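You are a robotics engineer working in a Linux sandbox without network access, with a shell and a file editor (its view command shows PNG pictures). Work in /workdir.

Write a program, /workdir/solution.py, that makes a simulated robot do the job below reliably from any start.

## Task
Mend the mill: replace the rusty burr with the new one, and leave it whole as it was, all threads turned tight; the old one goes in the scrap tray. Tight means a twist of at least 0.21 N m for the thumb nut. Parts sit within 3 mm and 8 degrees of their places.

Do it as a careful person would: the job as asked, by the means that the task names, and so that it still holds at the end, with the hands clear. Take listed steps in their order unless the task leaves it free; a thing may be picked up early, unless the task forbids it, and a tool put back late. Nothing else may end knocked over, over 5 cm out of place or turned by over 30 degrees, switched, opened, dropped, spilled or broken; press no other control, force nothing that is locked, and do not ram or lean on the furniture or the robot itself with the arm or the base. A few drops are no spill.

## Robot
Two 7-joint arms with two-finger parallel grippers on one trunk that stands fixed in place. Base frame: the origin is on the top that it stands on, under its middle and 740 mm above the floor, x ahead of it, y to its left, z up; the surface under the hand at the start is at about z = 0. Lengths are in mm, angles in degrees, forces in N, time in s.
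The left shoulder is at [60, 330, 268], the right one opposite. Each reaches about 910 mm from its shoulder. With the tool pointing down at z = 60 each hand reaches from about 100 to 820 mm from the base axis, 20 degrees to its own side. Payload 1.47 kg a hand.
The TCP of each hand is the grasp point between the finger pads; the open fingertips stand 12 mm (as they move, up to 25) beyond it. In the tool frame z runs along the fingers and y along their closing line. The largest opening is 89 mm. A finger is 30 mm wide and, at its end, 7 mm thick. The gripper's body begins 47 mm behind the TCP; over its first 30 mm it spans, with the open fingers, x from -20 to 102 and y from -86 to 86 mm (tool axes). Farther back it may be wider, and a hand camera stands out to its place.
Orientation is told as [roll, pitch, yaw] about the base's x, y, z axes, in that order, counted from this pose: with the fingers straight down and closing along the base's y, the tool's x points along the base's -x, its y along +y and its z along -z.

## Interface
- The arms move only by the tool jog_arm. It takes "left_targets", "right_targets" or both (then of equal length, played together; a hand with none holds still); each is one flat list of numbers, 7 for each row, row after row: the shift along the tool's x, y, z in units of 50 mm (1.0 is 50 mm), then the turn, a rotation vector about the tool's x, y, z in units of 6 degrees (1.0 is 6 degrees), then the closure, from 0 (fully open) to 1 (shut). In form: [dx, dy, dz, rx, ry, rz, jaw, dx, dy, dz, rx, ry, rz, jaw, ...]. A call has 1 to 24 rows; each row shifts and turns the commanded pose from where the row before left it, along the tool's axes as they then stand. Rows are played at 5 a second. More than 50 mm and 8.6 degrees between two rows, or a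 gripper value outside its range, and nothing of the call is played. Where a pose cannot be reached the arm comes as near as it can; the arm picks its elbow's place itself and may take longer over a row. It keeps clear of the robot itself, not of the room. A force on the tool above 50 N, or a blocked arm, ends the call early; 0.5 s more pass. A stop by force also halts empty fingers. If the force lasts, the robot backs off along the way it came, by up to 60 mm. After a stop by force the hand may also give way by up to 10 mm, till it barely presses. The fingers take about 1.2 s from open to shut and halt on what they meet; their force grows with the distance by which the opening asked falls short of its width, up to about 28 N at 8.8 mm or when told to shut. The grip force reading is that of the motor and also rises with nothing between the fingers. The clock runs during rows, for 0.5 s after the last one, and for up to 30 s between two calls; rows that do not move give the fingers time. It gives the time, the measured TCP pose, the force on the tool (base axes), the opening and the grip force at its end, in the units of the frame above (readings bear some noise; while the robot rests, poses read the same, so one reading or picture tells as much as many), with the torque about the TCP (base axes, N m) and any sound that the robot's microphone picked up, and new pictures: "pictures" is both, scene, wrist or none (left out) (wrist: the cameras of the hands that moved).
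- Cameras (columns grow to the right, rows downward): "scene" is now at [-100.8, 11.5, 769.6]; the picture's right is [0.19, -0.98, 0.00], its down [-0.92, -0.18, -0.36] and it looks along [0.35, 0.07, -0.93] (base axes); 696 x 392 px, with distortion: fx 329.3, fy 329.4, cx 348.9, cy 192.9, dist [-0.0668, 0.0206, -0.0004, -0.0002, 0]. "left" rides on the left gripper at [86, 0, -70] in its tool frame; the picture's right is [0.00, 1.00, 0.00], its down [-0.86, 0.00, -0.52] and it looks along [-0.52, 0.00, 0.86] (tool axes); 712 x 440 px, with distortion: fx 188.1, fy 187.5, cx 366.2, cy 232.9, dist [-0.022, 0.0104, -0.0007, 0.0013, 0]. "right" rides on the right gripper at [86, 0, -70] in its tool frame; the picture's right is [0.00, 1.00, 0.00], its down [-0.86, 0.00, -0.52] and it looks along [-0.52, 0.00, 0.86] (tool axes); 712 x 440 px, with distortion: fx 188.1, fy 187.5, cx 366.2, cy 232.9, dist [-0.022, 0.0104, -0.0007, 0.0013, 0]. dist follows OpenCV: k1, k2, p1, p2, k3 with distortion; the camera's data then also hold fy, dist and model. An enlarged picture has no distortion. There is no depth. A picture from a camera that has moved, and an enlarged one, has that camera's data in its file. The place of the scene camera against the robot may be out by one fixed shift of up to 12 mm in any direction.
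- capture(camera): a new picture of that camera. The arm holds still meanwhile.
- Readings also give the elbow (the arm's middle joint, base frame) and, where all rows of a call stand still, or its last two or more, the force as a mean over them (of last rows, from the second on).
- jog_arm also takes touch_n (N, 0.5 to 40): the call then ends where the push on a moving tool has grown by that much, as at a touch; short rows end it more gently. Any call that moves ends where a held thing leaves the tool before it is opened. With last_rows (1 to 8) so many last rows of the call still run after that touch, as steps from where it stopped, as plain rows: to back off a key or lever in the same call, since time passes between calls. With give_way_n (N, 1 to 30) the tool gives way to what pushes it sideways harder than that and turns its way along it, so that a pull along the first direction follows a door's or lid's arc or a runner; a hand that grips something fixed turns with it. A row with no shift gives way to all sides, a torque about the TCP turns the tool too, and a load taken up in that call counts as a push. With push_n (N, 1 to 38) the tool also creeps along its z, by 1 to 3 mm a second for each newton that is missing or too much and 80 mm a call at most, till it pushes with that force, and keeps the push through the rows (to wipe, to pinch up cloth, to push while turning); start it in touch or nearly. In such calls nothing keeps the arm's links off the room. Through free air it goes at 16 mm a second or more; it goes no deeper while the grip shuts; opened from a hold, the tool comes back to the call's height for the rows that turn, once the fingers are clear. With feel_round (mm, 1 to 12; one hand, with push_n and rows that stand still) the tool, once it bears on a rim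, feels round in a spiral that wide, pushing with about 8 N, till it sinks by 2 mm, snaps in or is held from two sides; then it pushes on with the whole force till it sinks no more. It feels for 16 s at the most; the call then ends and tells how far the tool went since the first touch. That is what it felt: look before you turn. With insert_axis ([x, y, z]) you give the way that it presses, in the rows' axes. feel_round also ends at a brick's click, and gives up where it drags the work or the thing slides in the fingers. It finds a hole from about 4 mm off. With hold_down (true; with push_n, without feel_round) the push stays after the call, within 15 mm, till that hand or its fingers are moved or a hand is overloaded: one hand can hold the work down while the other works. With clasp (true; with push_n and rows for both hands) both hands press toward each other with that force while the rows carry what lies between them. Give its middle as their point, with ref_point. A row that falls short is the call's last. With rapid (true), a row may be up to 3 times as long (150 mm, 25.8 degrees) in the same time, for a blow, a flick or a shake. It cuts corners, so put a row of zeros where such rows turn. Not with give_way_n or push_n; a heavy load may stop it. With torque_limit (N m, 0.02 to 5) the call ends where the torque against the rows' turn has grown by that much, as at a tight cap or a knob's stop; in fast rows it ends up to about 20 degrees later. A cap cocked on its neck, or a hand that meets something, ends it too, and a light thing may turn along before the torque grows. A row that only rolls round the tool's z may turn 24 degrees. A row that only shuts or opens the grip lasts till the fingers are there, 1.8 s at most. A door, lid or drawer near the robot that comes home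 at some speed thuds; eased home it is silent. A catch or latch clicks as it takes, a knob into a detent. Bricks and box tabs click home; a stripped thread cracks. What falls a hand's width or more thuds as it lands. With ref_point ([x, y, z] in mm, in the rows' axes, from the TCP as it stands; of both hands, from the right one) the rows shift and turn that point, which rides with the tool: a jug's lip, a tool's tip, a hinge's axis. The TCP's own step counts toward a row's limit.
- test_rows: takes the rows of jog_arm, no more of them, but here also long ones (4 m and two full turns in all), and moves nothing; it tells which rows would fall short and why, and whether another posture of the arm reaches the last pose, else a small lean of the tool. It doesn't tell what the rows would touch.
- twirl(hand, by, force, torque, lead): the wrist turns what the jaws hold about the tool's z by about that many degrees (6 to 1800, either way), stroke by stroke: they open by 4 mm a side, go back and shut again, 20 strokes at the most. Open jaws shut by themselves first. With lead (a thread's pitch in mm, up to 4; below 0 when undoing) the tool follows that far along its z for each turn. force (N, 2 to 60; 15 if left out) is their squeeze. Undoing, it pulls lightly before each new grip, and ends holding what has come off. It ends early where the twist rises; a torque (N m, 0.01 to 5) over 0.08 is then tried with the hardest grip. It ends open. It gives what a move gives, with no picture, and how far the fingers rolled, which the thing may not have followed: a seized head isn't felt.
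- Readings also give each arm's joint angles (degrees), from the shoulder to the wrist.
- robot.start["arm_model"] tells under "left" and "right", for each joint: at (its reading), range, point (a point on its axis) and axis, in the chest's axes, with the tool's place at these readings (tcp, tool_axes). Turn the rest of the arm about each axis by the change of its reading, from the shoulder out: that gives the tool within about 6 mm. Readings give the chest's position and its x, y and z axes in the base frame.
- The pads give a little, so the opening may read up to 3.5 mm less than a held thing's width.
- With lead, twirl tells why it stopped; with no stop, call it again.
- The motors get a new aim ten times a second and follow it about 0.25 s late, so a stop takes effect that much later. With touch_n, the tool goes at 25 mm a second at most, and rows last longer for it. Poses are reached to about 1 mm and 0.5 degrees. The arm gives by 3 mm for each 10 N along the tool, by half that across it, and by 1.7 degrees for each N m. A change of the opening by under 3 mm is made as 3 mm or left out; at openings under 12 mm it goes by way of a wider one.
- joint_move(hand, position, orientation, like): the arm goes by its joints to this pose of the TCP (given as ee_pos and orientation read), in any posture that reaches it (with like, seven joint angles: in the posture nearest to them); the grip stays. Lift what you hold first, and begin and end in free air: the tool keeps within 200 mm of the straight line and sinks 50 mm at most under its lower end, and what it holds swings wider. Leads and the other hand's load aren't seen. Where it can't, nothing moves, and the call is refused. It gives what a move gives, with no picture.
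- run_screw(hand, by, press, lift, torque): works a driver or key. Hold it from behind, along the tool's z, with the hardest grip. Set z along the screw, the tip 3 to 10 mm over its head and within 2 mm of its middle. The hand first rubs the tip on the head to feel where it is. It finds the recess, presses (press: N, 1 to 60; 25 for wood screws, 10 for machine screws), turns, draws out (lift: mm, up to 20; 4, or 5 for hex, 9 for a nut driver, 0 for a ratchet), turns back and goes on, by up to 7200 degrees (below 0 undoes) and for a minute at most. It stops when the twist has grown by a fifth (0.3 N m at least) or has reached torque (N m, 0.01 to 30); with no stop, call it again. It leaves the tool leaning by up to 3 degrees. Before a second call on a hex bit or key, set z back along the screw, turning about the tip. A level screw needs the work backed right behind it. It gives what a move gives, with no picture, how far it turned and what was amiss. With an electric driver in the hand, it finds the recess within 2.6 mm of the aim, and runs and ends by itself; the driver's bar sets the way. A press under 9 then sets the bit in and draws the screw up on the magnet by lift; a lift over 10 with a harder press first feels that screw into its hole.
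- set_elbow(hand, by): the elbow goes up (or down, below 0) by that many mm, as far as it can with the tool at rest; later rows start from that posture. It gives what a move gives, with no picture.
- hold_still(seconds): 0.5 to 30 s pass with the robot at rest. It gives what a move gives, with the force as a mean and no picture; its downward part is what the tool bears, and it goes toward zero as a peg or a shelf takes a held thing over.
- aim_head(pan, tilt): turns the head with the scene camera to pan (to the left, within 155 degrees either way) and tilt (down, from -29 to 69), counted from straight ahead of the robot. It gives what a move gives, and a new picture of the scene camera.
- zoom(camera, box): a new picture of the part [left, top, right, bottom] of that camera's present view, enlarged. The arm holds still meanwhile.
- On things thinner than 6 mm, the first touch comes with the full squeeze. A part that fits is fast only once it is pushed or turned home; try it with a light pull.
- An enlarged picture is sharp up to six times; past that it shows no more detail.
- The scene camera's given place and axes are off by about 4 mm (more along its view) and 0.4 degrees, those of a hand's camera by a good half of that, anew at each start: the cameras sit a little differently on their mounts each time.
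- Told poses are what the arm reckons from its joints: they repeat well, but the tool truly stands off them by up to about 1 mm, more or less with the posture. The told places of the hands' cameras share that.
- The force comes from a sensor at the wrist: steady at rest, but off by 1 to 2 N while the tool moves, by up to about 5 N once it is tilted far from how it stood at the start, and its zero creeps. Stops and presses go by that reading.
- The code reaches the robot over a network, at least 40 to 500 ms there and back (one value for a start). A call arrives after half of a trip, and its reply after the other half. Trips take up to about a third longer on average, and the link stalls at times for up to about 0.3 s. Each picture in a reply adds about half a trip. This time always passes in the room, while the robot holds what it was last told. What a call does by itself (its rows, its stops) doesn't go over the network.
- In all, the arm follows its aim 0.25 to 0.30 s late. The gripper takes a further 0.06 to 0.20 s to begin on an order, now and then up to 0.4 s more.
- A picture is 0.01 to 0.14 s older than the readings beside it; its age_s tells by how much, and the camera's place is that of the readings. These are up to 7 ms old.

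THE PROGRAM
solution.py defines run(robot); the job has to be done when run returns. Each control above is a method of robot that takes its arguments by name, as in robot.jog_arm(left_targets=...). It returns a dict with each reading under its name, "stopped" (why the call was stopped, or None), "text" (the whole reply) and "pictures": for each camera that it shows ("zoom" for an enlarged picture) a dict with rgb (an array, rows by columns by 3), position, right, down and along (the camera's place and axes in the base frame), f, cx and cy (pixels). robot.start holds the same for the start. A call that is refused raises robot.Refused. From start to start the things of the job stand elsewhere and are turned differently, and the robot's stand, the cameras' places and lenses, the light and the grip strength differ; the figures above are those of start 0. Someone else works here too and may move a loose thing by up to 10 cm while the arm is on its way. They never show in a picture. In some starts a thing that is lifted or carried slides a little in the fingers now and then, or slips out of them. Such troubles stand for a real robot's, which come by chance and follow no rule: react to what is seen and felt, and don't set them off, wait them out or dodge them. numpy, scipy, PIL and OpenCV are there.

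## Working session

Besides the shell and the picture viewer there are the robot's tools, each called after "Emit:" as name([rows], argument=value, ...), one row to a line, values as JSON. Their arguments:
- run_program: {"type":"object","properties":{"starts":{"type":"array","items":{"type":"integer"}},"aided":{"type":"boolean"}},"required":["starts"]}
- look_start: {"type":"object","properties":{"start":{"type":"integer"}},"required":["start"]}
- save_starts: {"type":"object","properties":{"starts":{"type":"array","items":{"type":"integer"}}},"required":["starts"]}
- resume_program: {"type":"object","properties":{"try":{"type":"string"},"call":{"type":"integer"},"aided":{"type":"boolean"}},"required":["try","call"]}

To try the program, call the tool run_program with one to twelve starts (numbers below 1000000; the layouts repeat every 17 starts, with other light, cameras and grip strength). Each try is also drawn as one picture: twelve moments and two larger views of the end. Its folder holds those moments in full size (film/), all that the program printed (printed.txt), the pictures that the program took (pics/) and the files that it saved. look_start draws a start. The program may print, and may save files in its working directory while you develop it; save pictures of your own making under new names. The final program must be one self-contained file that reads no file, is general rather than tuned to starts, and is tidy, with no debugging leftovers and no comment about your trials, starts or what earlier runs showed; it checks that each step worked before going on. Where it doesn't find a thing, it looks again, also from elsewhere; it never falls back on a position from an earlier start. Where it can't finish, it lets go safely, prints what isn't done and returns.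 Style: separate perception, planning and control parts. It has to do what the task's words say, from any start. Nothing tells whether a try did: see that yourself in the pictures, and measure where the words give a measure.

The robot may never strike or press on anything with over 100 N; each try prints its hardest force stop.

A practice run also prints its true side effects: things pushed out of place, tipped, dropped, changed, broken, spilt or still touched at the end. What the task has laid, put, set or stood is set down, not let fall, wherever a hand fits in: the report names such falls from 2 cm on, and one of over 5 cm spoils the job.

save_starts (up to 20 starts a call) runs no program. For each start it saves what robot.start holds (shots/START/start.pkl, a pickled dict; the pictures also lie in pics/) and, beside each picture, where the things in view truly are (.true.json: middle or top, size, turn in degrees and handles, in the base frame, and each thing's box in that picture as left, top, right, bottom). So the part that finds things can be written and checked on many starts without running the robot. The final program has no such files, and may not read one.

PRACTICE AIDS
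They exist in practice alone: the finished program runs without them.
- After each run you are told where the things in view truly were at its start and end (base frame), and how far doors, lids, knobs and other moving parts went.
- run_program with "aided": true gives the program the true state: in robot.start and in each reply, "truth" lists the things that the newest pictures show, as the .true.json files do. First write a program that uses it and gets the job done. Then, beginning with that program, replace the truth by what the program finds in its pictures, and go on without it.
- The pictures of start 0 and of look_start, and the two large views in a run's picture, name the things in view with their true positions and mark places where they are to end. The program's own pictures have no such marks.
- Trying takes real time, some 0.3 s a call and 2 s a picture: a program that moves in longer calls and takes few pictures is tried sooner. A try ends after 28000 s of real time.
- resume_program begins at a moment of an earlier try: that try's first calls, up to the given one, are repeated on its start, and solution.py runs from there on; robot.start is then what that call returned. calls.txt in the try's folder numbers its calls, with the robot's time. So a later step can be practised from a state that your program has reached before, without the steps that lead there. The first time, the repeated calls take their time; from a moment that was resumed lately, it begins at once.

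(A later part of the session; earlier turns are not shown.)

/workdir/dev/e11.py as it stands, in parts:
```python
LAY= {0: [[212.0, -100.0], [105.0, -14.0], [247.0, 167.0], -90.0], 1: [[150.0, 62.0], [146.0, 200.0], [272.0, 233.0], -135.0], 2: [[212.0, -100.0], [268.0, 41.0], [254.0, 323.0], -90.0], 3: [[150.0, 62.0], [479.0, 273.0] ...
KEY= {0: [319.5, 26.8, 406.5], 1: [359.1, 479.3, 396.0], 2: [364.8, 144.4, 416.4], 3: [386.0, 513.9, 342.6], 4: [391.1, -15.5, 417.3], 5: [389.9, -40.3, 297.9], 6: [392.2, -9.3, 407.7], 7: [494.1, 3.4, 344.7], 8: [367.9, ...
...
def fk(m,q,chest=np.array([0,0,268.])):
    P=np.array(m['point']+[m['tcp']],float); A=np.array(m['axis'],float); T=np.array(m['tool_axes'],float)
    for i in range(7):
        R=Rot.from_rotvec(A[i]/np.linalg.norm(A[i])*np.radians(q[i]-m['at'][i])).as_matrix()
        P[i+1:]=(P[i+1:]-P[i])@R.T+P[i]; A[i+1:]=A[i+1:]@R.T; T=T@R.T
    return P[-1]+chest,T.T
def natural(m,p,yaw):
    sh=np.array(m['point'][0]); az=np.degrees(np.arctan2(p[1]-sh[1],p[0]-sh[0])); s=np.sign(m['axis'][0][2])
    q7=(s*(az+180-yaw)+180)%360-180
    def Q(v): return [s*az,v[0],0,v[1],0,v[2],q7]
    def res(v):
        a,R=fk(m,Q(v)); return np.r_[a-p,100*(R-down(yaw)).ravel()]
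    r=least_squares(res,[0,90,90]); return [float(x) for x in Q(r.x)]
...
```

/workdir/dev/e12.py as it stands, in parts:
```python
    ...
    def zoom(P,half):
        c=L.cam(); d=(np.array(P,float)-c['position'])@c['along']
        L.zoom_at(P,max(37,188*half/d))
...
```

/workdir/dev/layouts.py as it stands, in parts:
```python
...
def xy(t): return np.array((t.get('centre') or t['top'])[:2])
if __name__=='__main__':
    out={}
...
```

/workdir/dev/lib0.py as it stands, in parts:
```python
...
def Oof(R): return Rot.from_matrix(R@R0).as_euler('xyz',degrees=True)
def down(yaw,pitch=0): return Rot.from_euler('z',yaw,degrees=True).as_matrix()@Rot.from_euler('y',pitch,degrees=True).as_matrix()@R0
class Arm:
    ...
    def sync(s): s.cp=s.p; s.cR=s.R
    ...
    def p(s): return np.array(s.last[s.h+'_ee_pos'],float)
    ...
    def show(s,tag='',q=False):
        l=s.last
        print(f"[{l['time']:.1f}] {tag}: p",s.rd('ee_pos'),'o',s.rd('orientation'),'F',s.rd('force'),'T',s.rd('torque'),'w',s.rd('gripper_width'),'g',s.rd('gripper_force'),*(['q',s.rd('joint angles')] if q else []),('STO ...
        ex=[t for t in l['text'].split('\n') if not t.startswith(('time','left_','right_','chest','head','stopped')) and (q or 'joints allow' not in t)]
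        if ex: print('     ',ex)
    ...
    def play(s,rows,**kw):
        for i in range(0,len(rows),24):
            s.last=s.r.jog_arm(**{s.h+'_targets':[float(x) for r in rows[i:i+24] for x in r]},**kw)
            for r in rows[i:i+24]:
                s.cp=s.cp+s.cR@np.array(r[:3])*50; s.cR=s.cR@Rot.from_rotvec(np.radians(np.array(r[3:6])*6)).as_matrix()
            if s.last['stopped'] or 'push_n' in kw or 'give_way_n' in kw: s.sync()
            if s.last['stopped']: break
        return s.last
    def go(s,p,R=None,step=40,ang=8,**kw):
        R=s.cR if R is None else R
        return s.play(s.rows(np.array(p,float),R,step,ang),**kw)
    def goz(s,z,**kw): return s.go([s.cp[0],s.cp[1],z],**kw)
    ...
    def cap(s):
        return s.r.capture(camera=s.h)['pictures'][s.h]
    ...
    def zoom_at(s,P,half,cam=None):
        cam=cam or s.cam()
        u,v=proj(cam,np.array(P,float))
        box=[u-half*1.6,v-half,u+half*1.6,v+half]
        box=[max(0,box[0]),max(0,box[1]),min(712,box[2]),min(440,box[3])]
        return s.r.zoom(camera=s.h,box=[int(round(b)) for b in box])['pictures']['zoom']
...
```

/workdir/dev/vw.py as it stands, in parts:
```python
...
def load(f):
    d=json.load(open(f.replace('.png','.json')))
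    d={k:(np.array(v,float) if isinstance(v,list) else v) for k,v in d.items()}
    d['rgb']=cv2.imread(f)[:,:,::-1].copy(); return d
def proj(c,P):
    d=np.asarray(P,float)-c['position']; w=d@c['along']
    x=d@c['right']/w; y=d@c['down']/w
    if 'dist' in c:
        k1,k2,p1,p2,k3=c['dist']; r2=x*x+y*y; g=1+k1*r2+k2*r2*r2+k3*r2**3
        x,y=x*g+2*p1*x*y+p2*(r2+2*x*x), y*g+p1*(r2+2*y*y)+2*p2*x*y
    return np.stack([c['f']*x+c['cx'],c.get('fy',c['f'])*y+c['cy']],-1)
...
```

View /tmp/a.png

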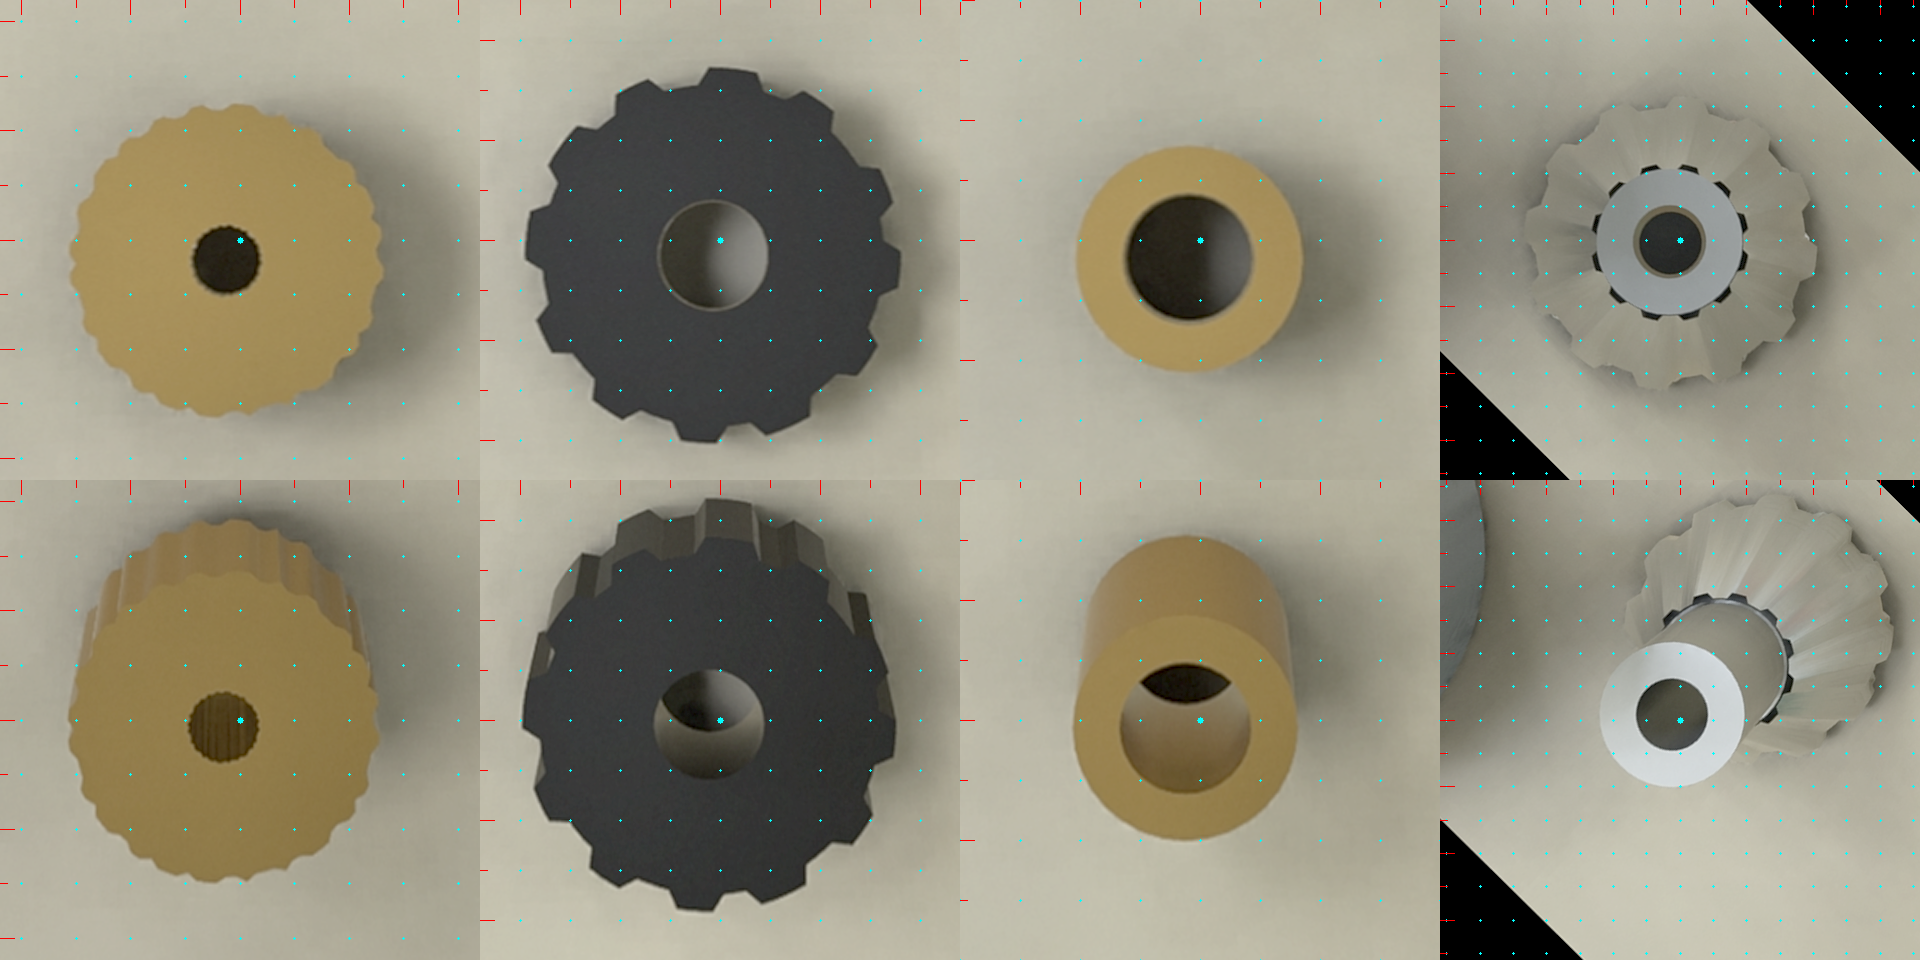

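View /tmp/b.png

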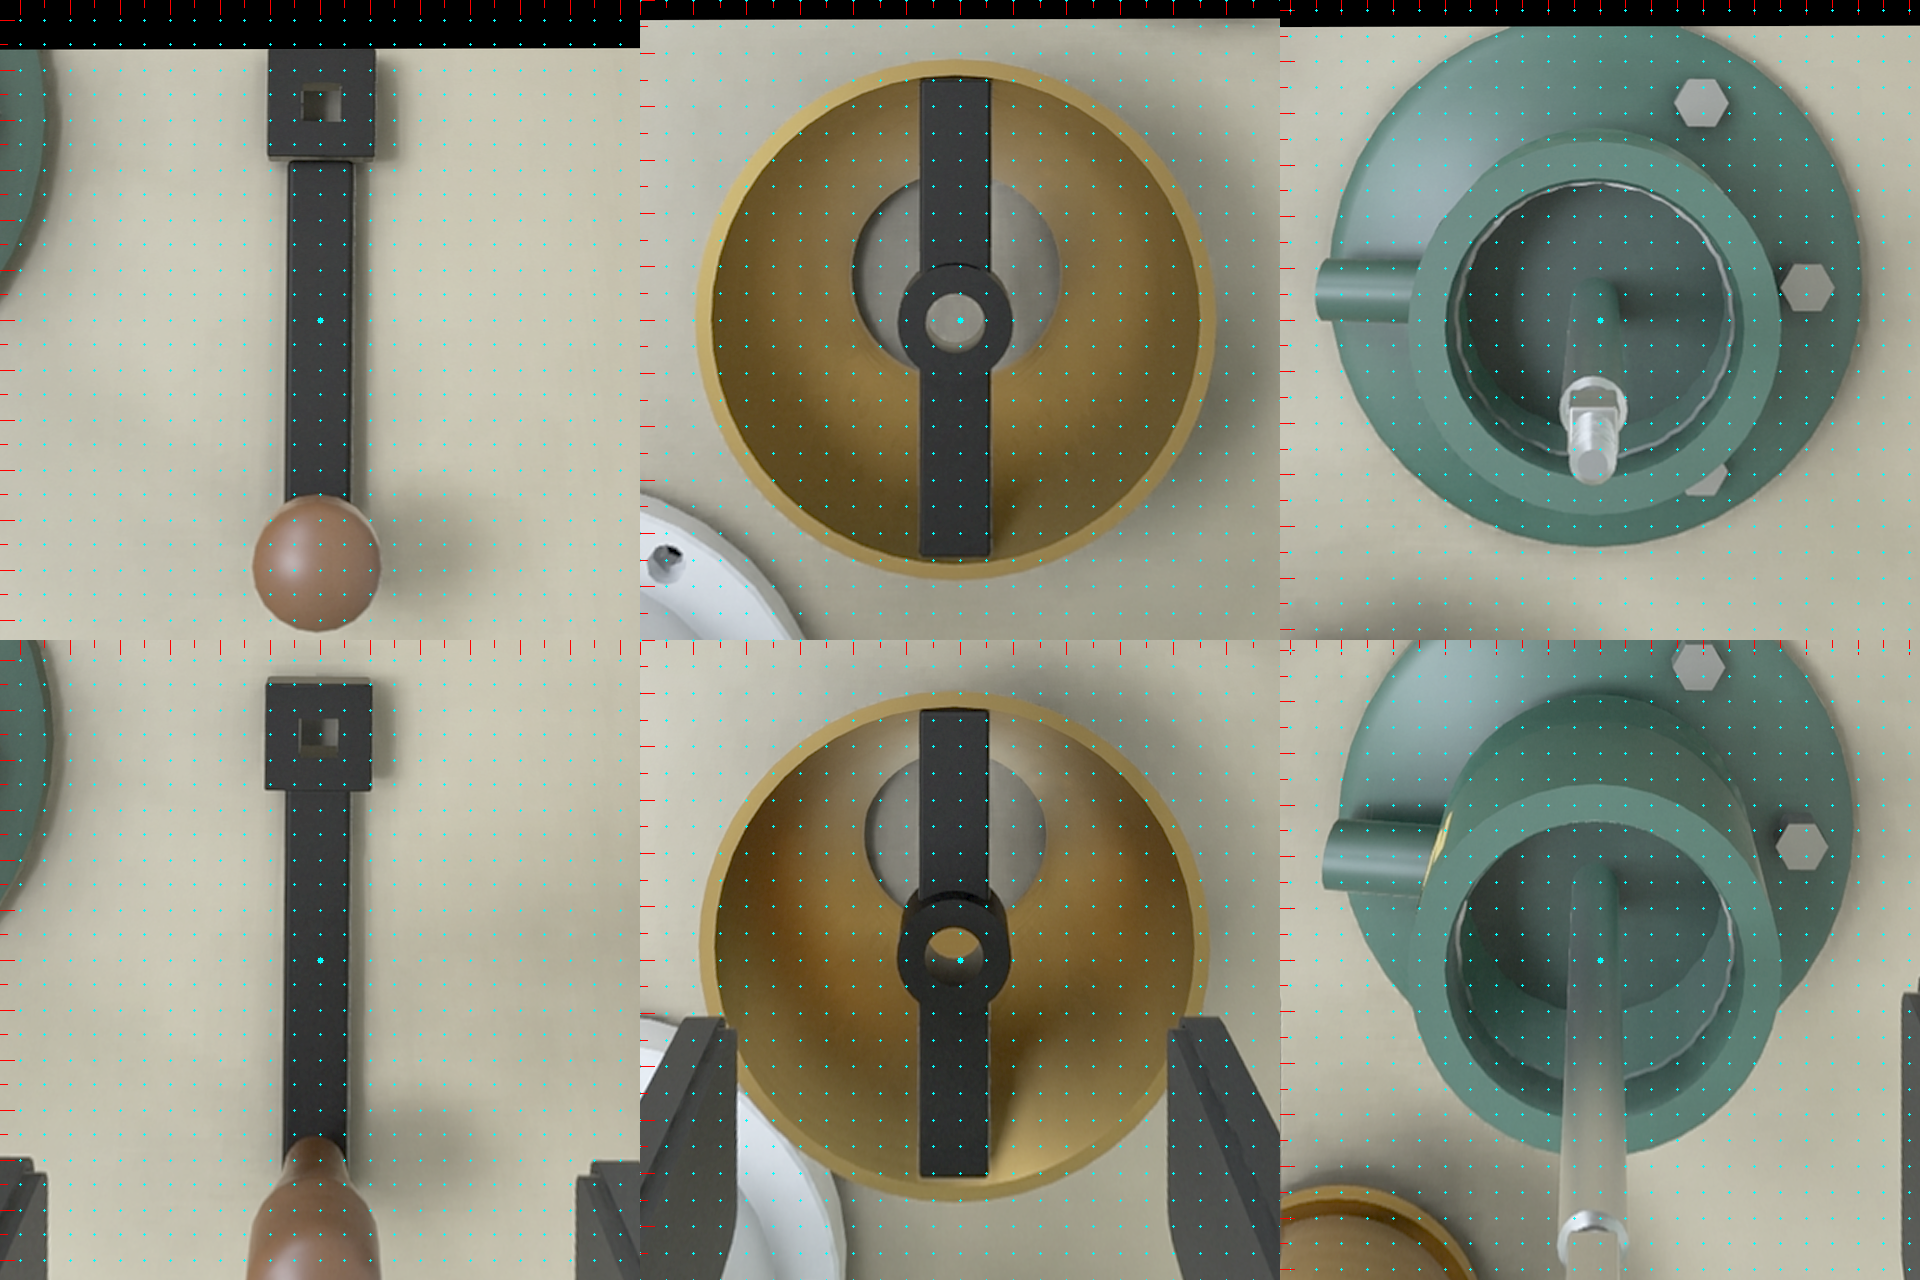

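```bash
mkdir -p /workdir/src && cd /workdir && cat > dev/fit0.py <<'E'
import sys; sys.path.insert(0,'/workdir/dev')
from vw import *
from scipy.optimize import least_squares
from scipy.ndimage import gaussian_filter1d
def edges(c,P,T,reach):
    uv=proj(c,P); t=proj(c,P+0.1*T)-uv; s=np.linalg.norm(t,axis=1)/0.1
    t/=np.linalg.norm(t,axis=1,keepdims=True); n=np.stack([-t[:,1],t[:,0]],1)
    px=np.median(s); R=max(2.5,reach*px); k=np.arange(-R-2,R+2.01,0.5)
    g=uv[:,None,None]+k[None,:,None,None]*n[:,None,None]+np.array([-1,0,1.])[None,None,:,None]*t[:,None,None]
    im=c['rgb'].astype(np.float32)
    pr=cv2.remap(im,g[...,0].reshape(len(P),-1).astype(np.float32),g[...,1].reshape(len(P),-1).astype(np.float32),cv2.INTER_CUBIC).reshape(len(P),len(k),3,3).mean(2)
    d=np.linalg.norm(gaussian_filter1d(pr,1.5,axis=1,order=1),axis=2)*2
    i=np.argmax(d[:,4:-4]*np.exp(-0.5*(k[4:-4]/R)**2),1)+4; a=np.arange(len(P))
    y0,y1,y2=d[a,i-1],d[a,i],d[a,i+1]
    ok=(y1>=y0)&(y1>=y2)&(y1>1.5)&(uv[:,0]>5)&(uv[:,1]>5)&(uv[:,0]<im.shape[1]-5)&(uv[:,1]<im.shape[0]-5)
    off=k[i]+0.25*(y0-y2)/np.minimum(y0-2*y1+y2,-1e-6)
    return uv+off[:,None]*n,n,ok,px
def circ(xy,r,z,n=120):
    a=np.arange(n)*2*np.pi/n+0.01
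    return np.stack([xy[0]+r*np.cos(a),xy[1]+r*np.sin(a),np.full(n,z)],1),np.stack([-np.sin(a),np.cos(a),0*a],1)
def fitcirc(c,xy,r,z,reaches=(2,1,0.5,0.4),freer=True,sel=None):
    v=np.array([xy[0],xy[1],r],float)
    for reach in reaches:
        P,T=circ(v,v[2],z); e,n,ok,px=edges(c,P,T,reach)
        if sel is not None: ok&=sel(P-[v[0],v[1],0],c['position']-[v[0],v[1],0])
        f=lambda w:(((proj(c,circ(w,w[2] if freer else r,z)[0])-e)*n).sum(1)/px)[ok]
        s=least_squares(f,v,loss='cauchy',f_scale=reach/5); v=s.x
    return np.round(v,2),round(float((abs(s.fun)<0.15).sum()/len(P)),2)
if __name__=='__main__':
    F=[load(f) for f in sorted(glob.glob('/workdir/runs/019_start0/pics/*zoom.png'))]
    for name,k,xy,L in (('nut',0,[328.6,-1.2],[(14.2,16),(3.2,16)]),('collar',1,[258.1,39],[(5.5,10)]),('bush',2,[198.9,39],[(9.4,15),(5.4,15)]),('burr',3,[103.7,-13.8],[(11,40),(5.4,40)]),('hopper',5,[150,-221],[(50,42),(47,42),(11,47),(5.5,47)]),('housing',6,[211,-101],[(36,47),(29,47)])):
        for r,z in L:
            print(name,r,z,[fitcirc(F[2*k+j],xy,r,z,(1.5,1,.5,.4)) for j in (0,1)],[np.round(F[2*k+j]['position']) for j in (0,1)])
E
python3 dev/fit0.py; for r in 002 003 004 005; do python3 - <<E
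import sys; sys.path.insert(0,'/workdir/dev')
from vw import *
for f in sorted(glob.glob('/workdir/runs/${r}_start0/pics/*zoom.png')):
    c=load(f); print(f[14:],np.round(c['position']),np.round(np.degrees(np.arctan2(-c['right'][0],c['right'][1]))),c['f'])
E
done
```

```text
nut 14.2 16 [(array([328.41,  -0.71,  14.18]), 0.38), (array([328.68,  -1.91,  14.32]), 0.38)] [array([328.,  85., 170.]), array([329.,  -0., 270.])]
nut 3.2 16 [(array([328.5 ,  -0.67,   3.23]), 0.93), (array([328.75,  -1.86,   3.13]), 0.99)] [array([328.,  85., 170.]), array([329.,  -0., 270.])]
collar 5.5 10 [(array([257.92,  39.51,   5.49]), 0.95), (array([258.48,  38.47,   5.35]), 0.82)] [array([258., 126., 170.]), array([259.,  39., 270.])]
bush 9.4 15 [(array([198.77,  39.32,   9.38]), 0.96), (array([199.1 ,  38.4 ,   9.43]), 1.0)] [array([199., 125., 171.]), array([199.,  40., 271.])]
bush 5.4 15 [(array([198.78,  39.29,   5.47]), 0.98), (array([199.09,  38.53,   5.28]), 0.89)] [array([199., 125., 171.]), array([199.,  40., 271.])]
burr 11 40 [(array([103.81, -13.18,  10.85]), 1.0), (array([103.42, -14.26,  10.93]), 0.92)] [array([164.,  47., 170.]), array([104., -16., 270.])]
burr 5.4 40 [(array([103.8 , -13.19,   5.41]), 1.0), (array([103.43, -14.28,   5.5 ]), 1.0)] [array([164.,  47., 170.]), array([104., -16., 270.])]
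hopper 50 42 [(array([ 149.92, -221.89,   49.86]), 0.8), (array([ 150.19, -222.16,   49.93]), 0.96)] [array([ 150., -136.,  170.]), array([ 150., -168.,  271.])]
hopper 47 42 [(array([ 149.93, -221.89,   46.81]), 0.86), (array([ 150.18, -222.15,   46.86]), 0.99)] [array([ 150., -136.,  170.]), array([ 150., -168.,  271.])]
hopper 11 47 [(array([ 149.88, -220.48,   10.76]), 0.7), (array([ 150.14, -221.65,   10.85]), 0.66)] [array([ 150., -136.,  170.]), array([ 150., -168.,  271.])]
hopper 5.5 47 [(array([ 149.88, -220.49,    5.49]), 0.92), (array([ 150.13, -221.57,    5.49]), 0.97)] [array([ 150., -136.,  170.]), array([ 150., -168.,  271.])]
housing 36 47 [(array([ 210.98, -102.13,   36.12]), 0.82), (array([ 210.94, -101.58,   36.09]), 0.92)] [array([211.,  40., 231.]), array([211., -47., 270.])]
housing 29 47 [(array([ 210.99, -102.18,   29.  ]), 0.72), (array([ 210.94, -101.57,   28.99]), 0.8)] [array([211.,  40., 231.]), array([211., -47., 270.])]
002_start0/pics/002_zoom.png [-75.  -8. 794.] 175.0 630.9
002_start0/pics/003_zoom.png [-75.  -8. 794.] 175.0 1252.7
002_start0/pics/004_zoom.png [-75.  -8. 794.] 175.0 1251.7
002_start0/pics/005_zoom.png [-75.  -8. 794.] 175.0 1270.1
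002_start0/pics/006_zoom.png [-75.  -8. 794.] 175.0 1270.1
002_start0/pics/007_zoom.png [233.  27. 477.] 0.0 742.4
002_start0/pics/008_zoom.png [233.  27. 477.] 0.0 1184.3
003_start0/pics/004_zoom.png [202. -69. 455.] 0.0 1141.4
003_start0/pics/005_zoom.png [202. -69. 455.] 0.0 1148.1
003_start0/pics/006_zoom.png [202. -68. 455.] 0.0 1146.7
003_start0/pics/007_zoom.png [202. -68. 455.] 0.0 1142.7
003_start0/pics/008_zoom.png [202. -68. 455.] 0.0 1149.5
003_start0/pics/009_zoom.png [202. -68. 455.] 0.0 1146.7
003_start0/pics/010_zoom.png [202. -68. 455.] 0.0 1138.7
003_start0/pics/011_zoom.png [202. -68. 455.] 0.0 1144.0
003_start0/pics/012_zoom.png [202. -68. 455.] 0.0 1144.0
004_start0/pics/004_zoom.png [203. -68. 455.] 0.0 1141.4
004_start0/pics/005_zoom.png [203. -68. 455.] 0.0 1148.1
004_start0/pics/006_zoom.png [203. -68. 455.] 0.0 1146.7
004_start0/pics/007_zoom.png [203. -68. 455.] 0.0 1142.7
004_start0/pics/008_zoom.png [203. -68. 455.] 0.0 1148.1
004_start0/pics/009_zoom.png [203. -68. 455.] 0.0 1146.7
004_start0/pics/010_zoom.png [203. -68. 455.] 0.0 1138.7
004_start0/pics/011_zoom.png [203. -68. 455.] 0.0 1144.0
004_start0/pics/012_zoom.png [203. -68. 455.] 0.0 1144.0
004_start0/pics/016_zoom.png [173. -99. 300.] 0.0 512.8
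004_start0/pics/019_zoom.png [ 127. -100.  250.] 0.0 512.8
004_start0/pics/023_zoom.png [211. -15. 250.] -90.0 512.8
004_start0/pics/026_zoom.png [211.  86. 191.] -90.0 510.4
```

```bash
cd /workdir && cat > dev/e13.py <<'E'
def run(robot):
    n=min(KEY,key=lambda k:np.linalg.norm(np.array(KEY[k])-robot.start['left_ee_pos']))
    mill,burr,tray,cy=LAY[n]; print('layout',n,LAY[n])
    M=robot.start['arm_model']
    def candle(h):
        q=[0,-10,0,20,0,10,0]; p,R=fk(M[h],q)
        return robot.joint_move(hand=h,position=p.tolist(),orientation=Oof(R).tolist(),like=q)
    candle('left'); candle('right')
    c=robot.aim_head(pan=0,tilt=69)['pictures']['scene']
    for y in (230,-230):
        u,v=proj({k:(np.array(x) if k in('position','right','down','along') else x) for k,x in c.items()},[270,y,20])
        robot.zoom(camera='scene',box=[int(u-135),int(v-76),int(u+135),int(v+76)])
    h={0:'left',1:'right',3:'left',5:'right',10:'right',11:'left',13:'left',16:'left',14:'left'}[n]
    sh=np.array(M[h]['point'][0][:2]); az=np.degrees(np.arctan2(mill[1]-sh[1],mill[0]-sh[0])); d=np.linalg.norm(mill-sh)
    yaw=az+180; p=np.array(mill+[300. if d<600 else 230])
    r=robot.joint_move(hand=h,position=p.tolist(),orientation=[0,0,float((yaw+180)%360-180)],like=natural(M[h],p,yaw))
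    A=Arm.__new__(Arm); A.r=robot;A.h=h;A.last=r;A.jaw=0.4;A.sync()
    A.go(p,down(yaw)); A.cap(); A.zoom_at(mill+[60],110)
    A.goz(180)
    def roll(deg,per=24):
        k=int(np.ceil(abs(deg)/per))
        if k: A.play([[0,0,0,0,0,-deg/k/6,A.jaw]]*k)
    A.goz(160)
    cur=0
    for w in (-120,-60,0,60,120):
        t=robot.test_rows(**{h+'_targets':[0,0,0,0,0,-(w-cur)/6,A.jaw]})['text']
        if 'every row' not in t: print(w,t); continue
        roll(w-cur); cur=w; A.show('view',1); A.zoom_at(mill+[108],78)
    roll(-cur); A.goz(220); A.zoom_at(mill+[108],78)
    P=np.array(mill+[200.])-A.cR@[86,0,0]
    if np.linalg.norm(P[:2]-sh)>160: A.go(P); A.zoom_at(mill+[108],90)
    if 175<np.linalg.norm(burr-sh)<700 or n==13:
        A.goz(220); az2=np.degrees(np.arctan2(burr[1]-sh[1],burr[0]-sh[0]))
        A.go(burr+[220],down(az2+180)); A.zoom_at(burr+[20],100); A.goz(100); A.show('burr',1); A.zoom_at(burr+[20],70)
        print(robot.test_rows(**{h+'_targets':[0,0,0.95,0,0,0,A.jaw]})['text'])
E
(cat dev/lib0.py; sed -n '1,/^def run/p' dev/e11.py | head -n -1; cat dev/e13.py) > solution.py
```

```text
(no output)
```

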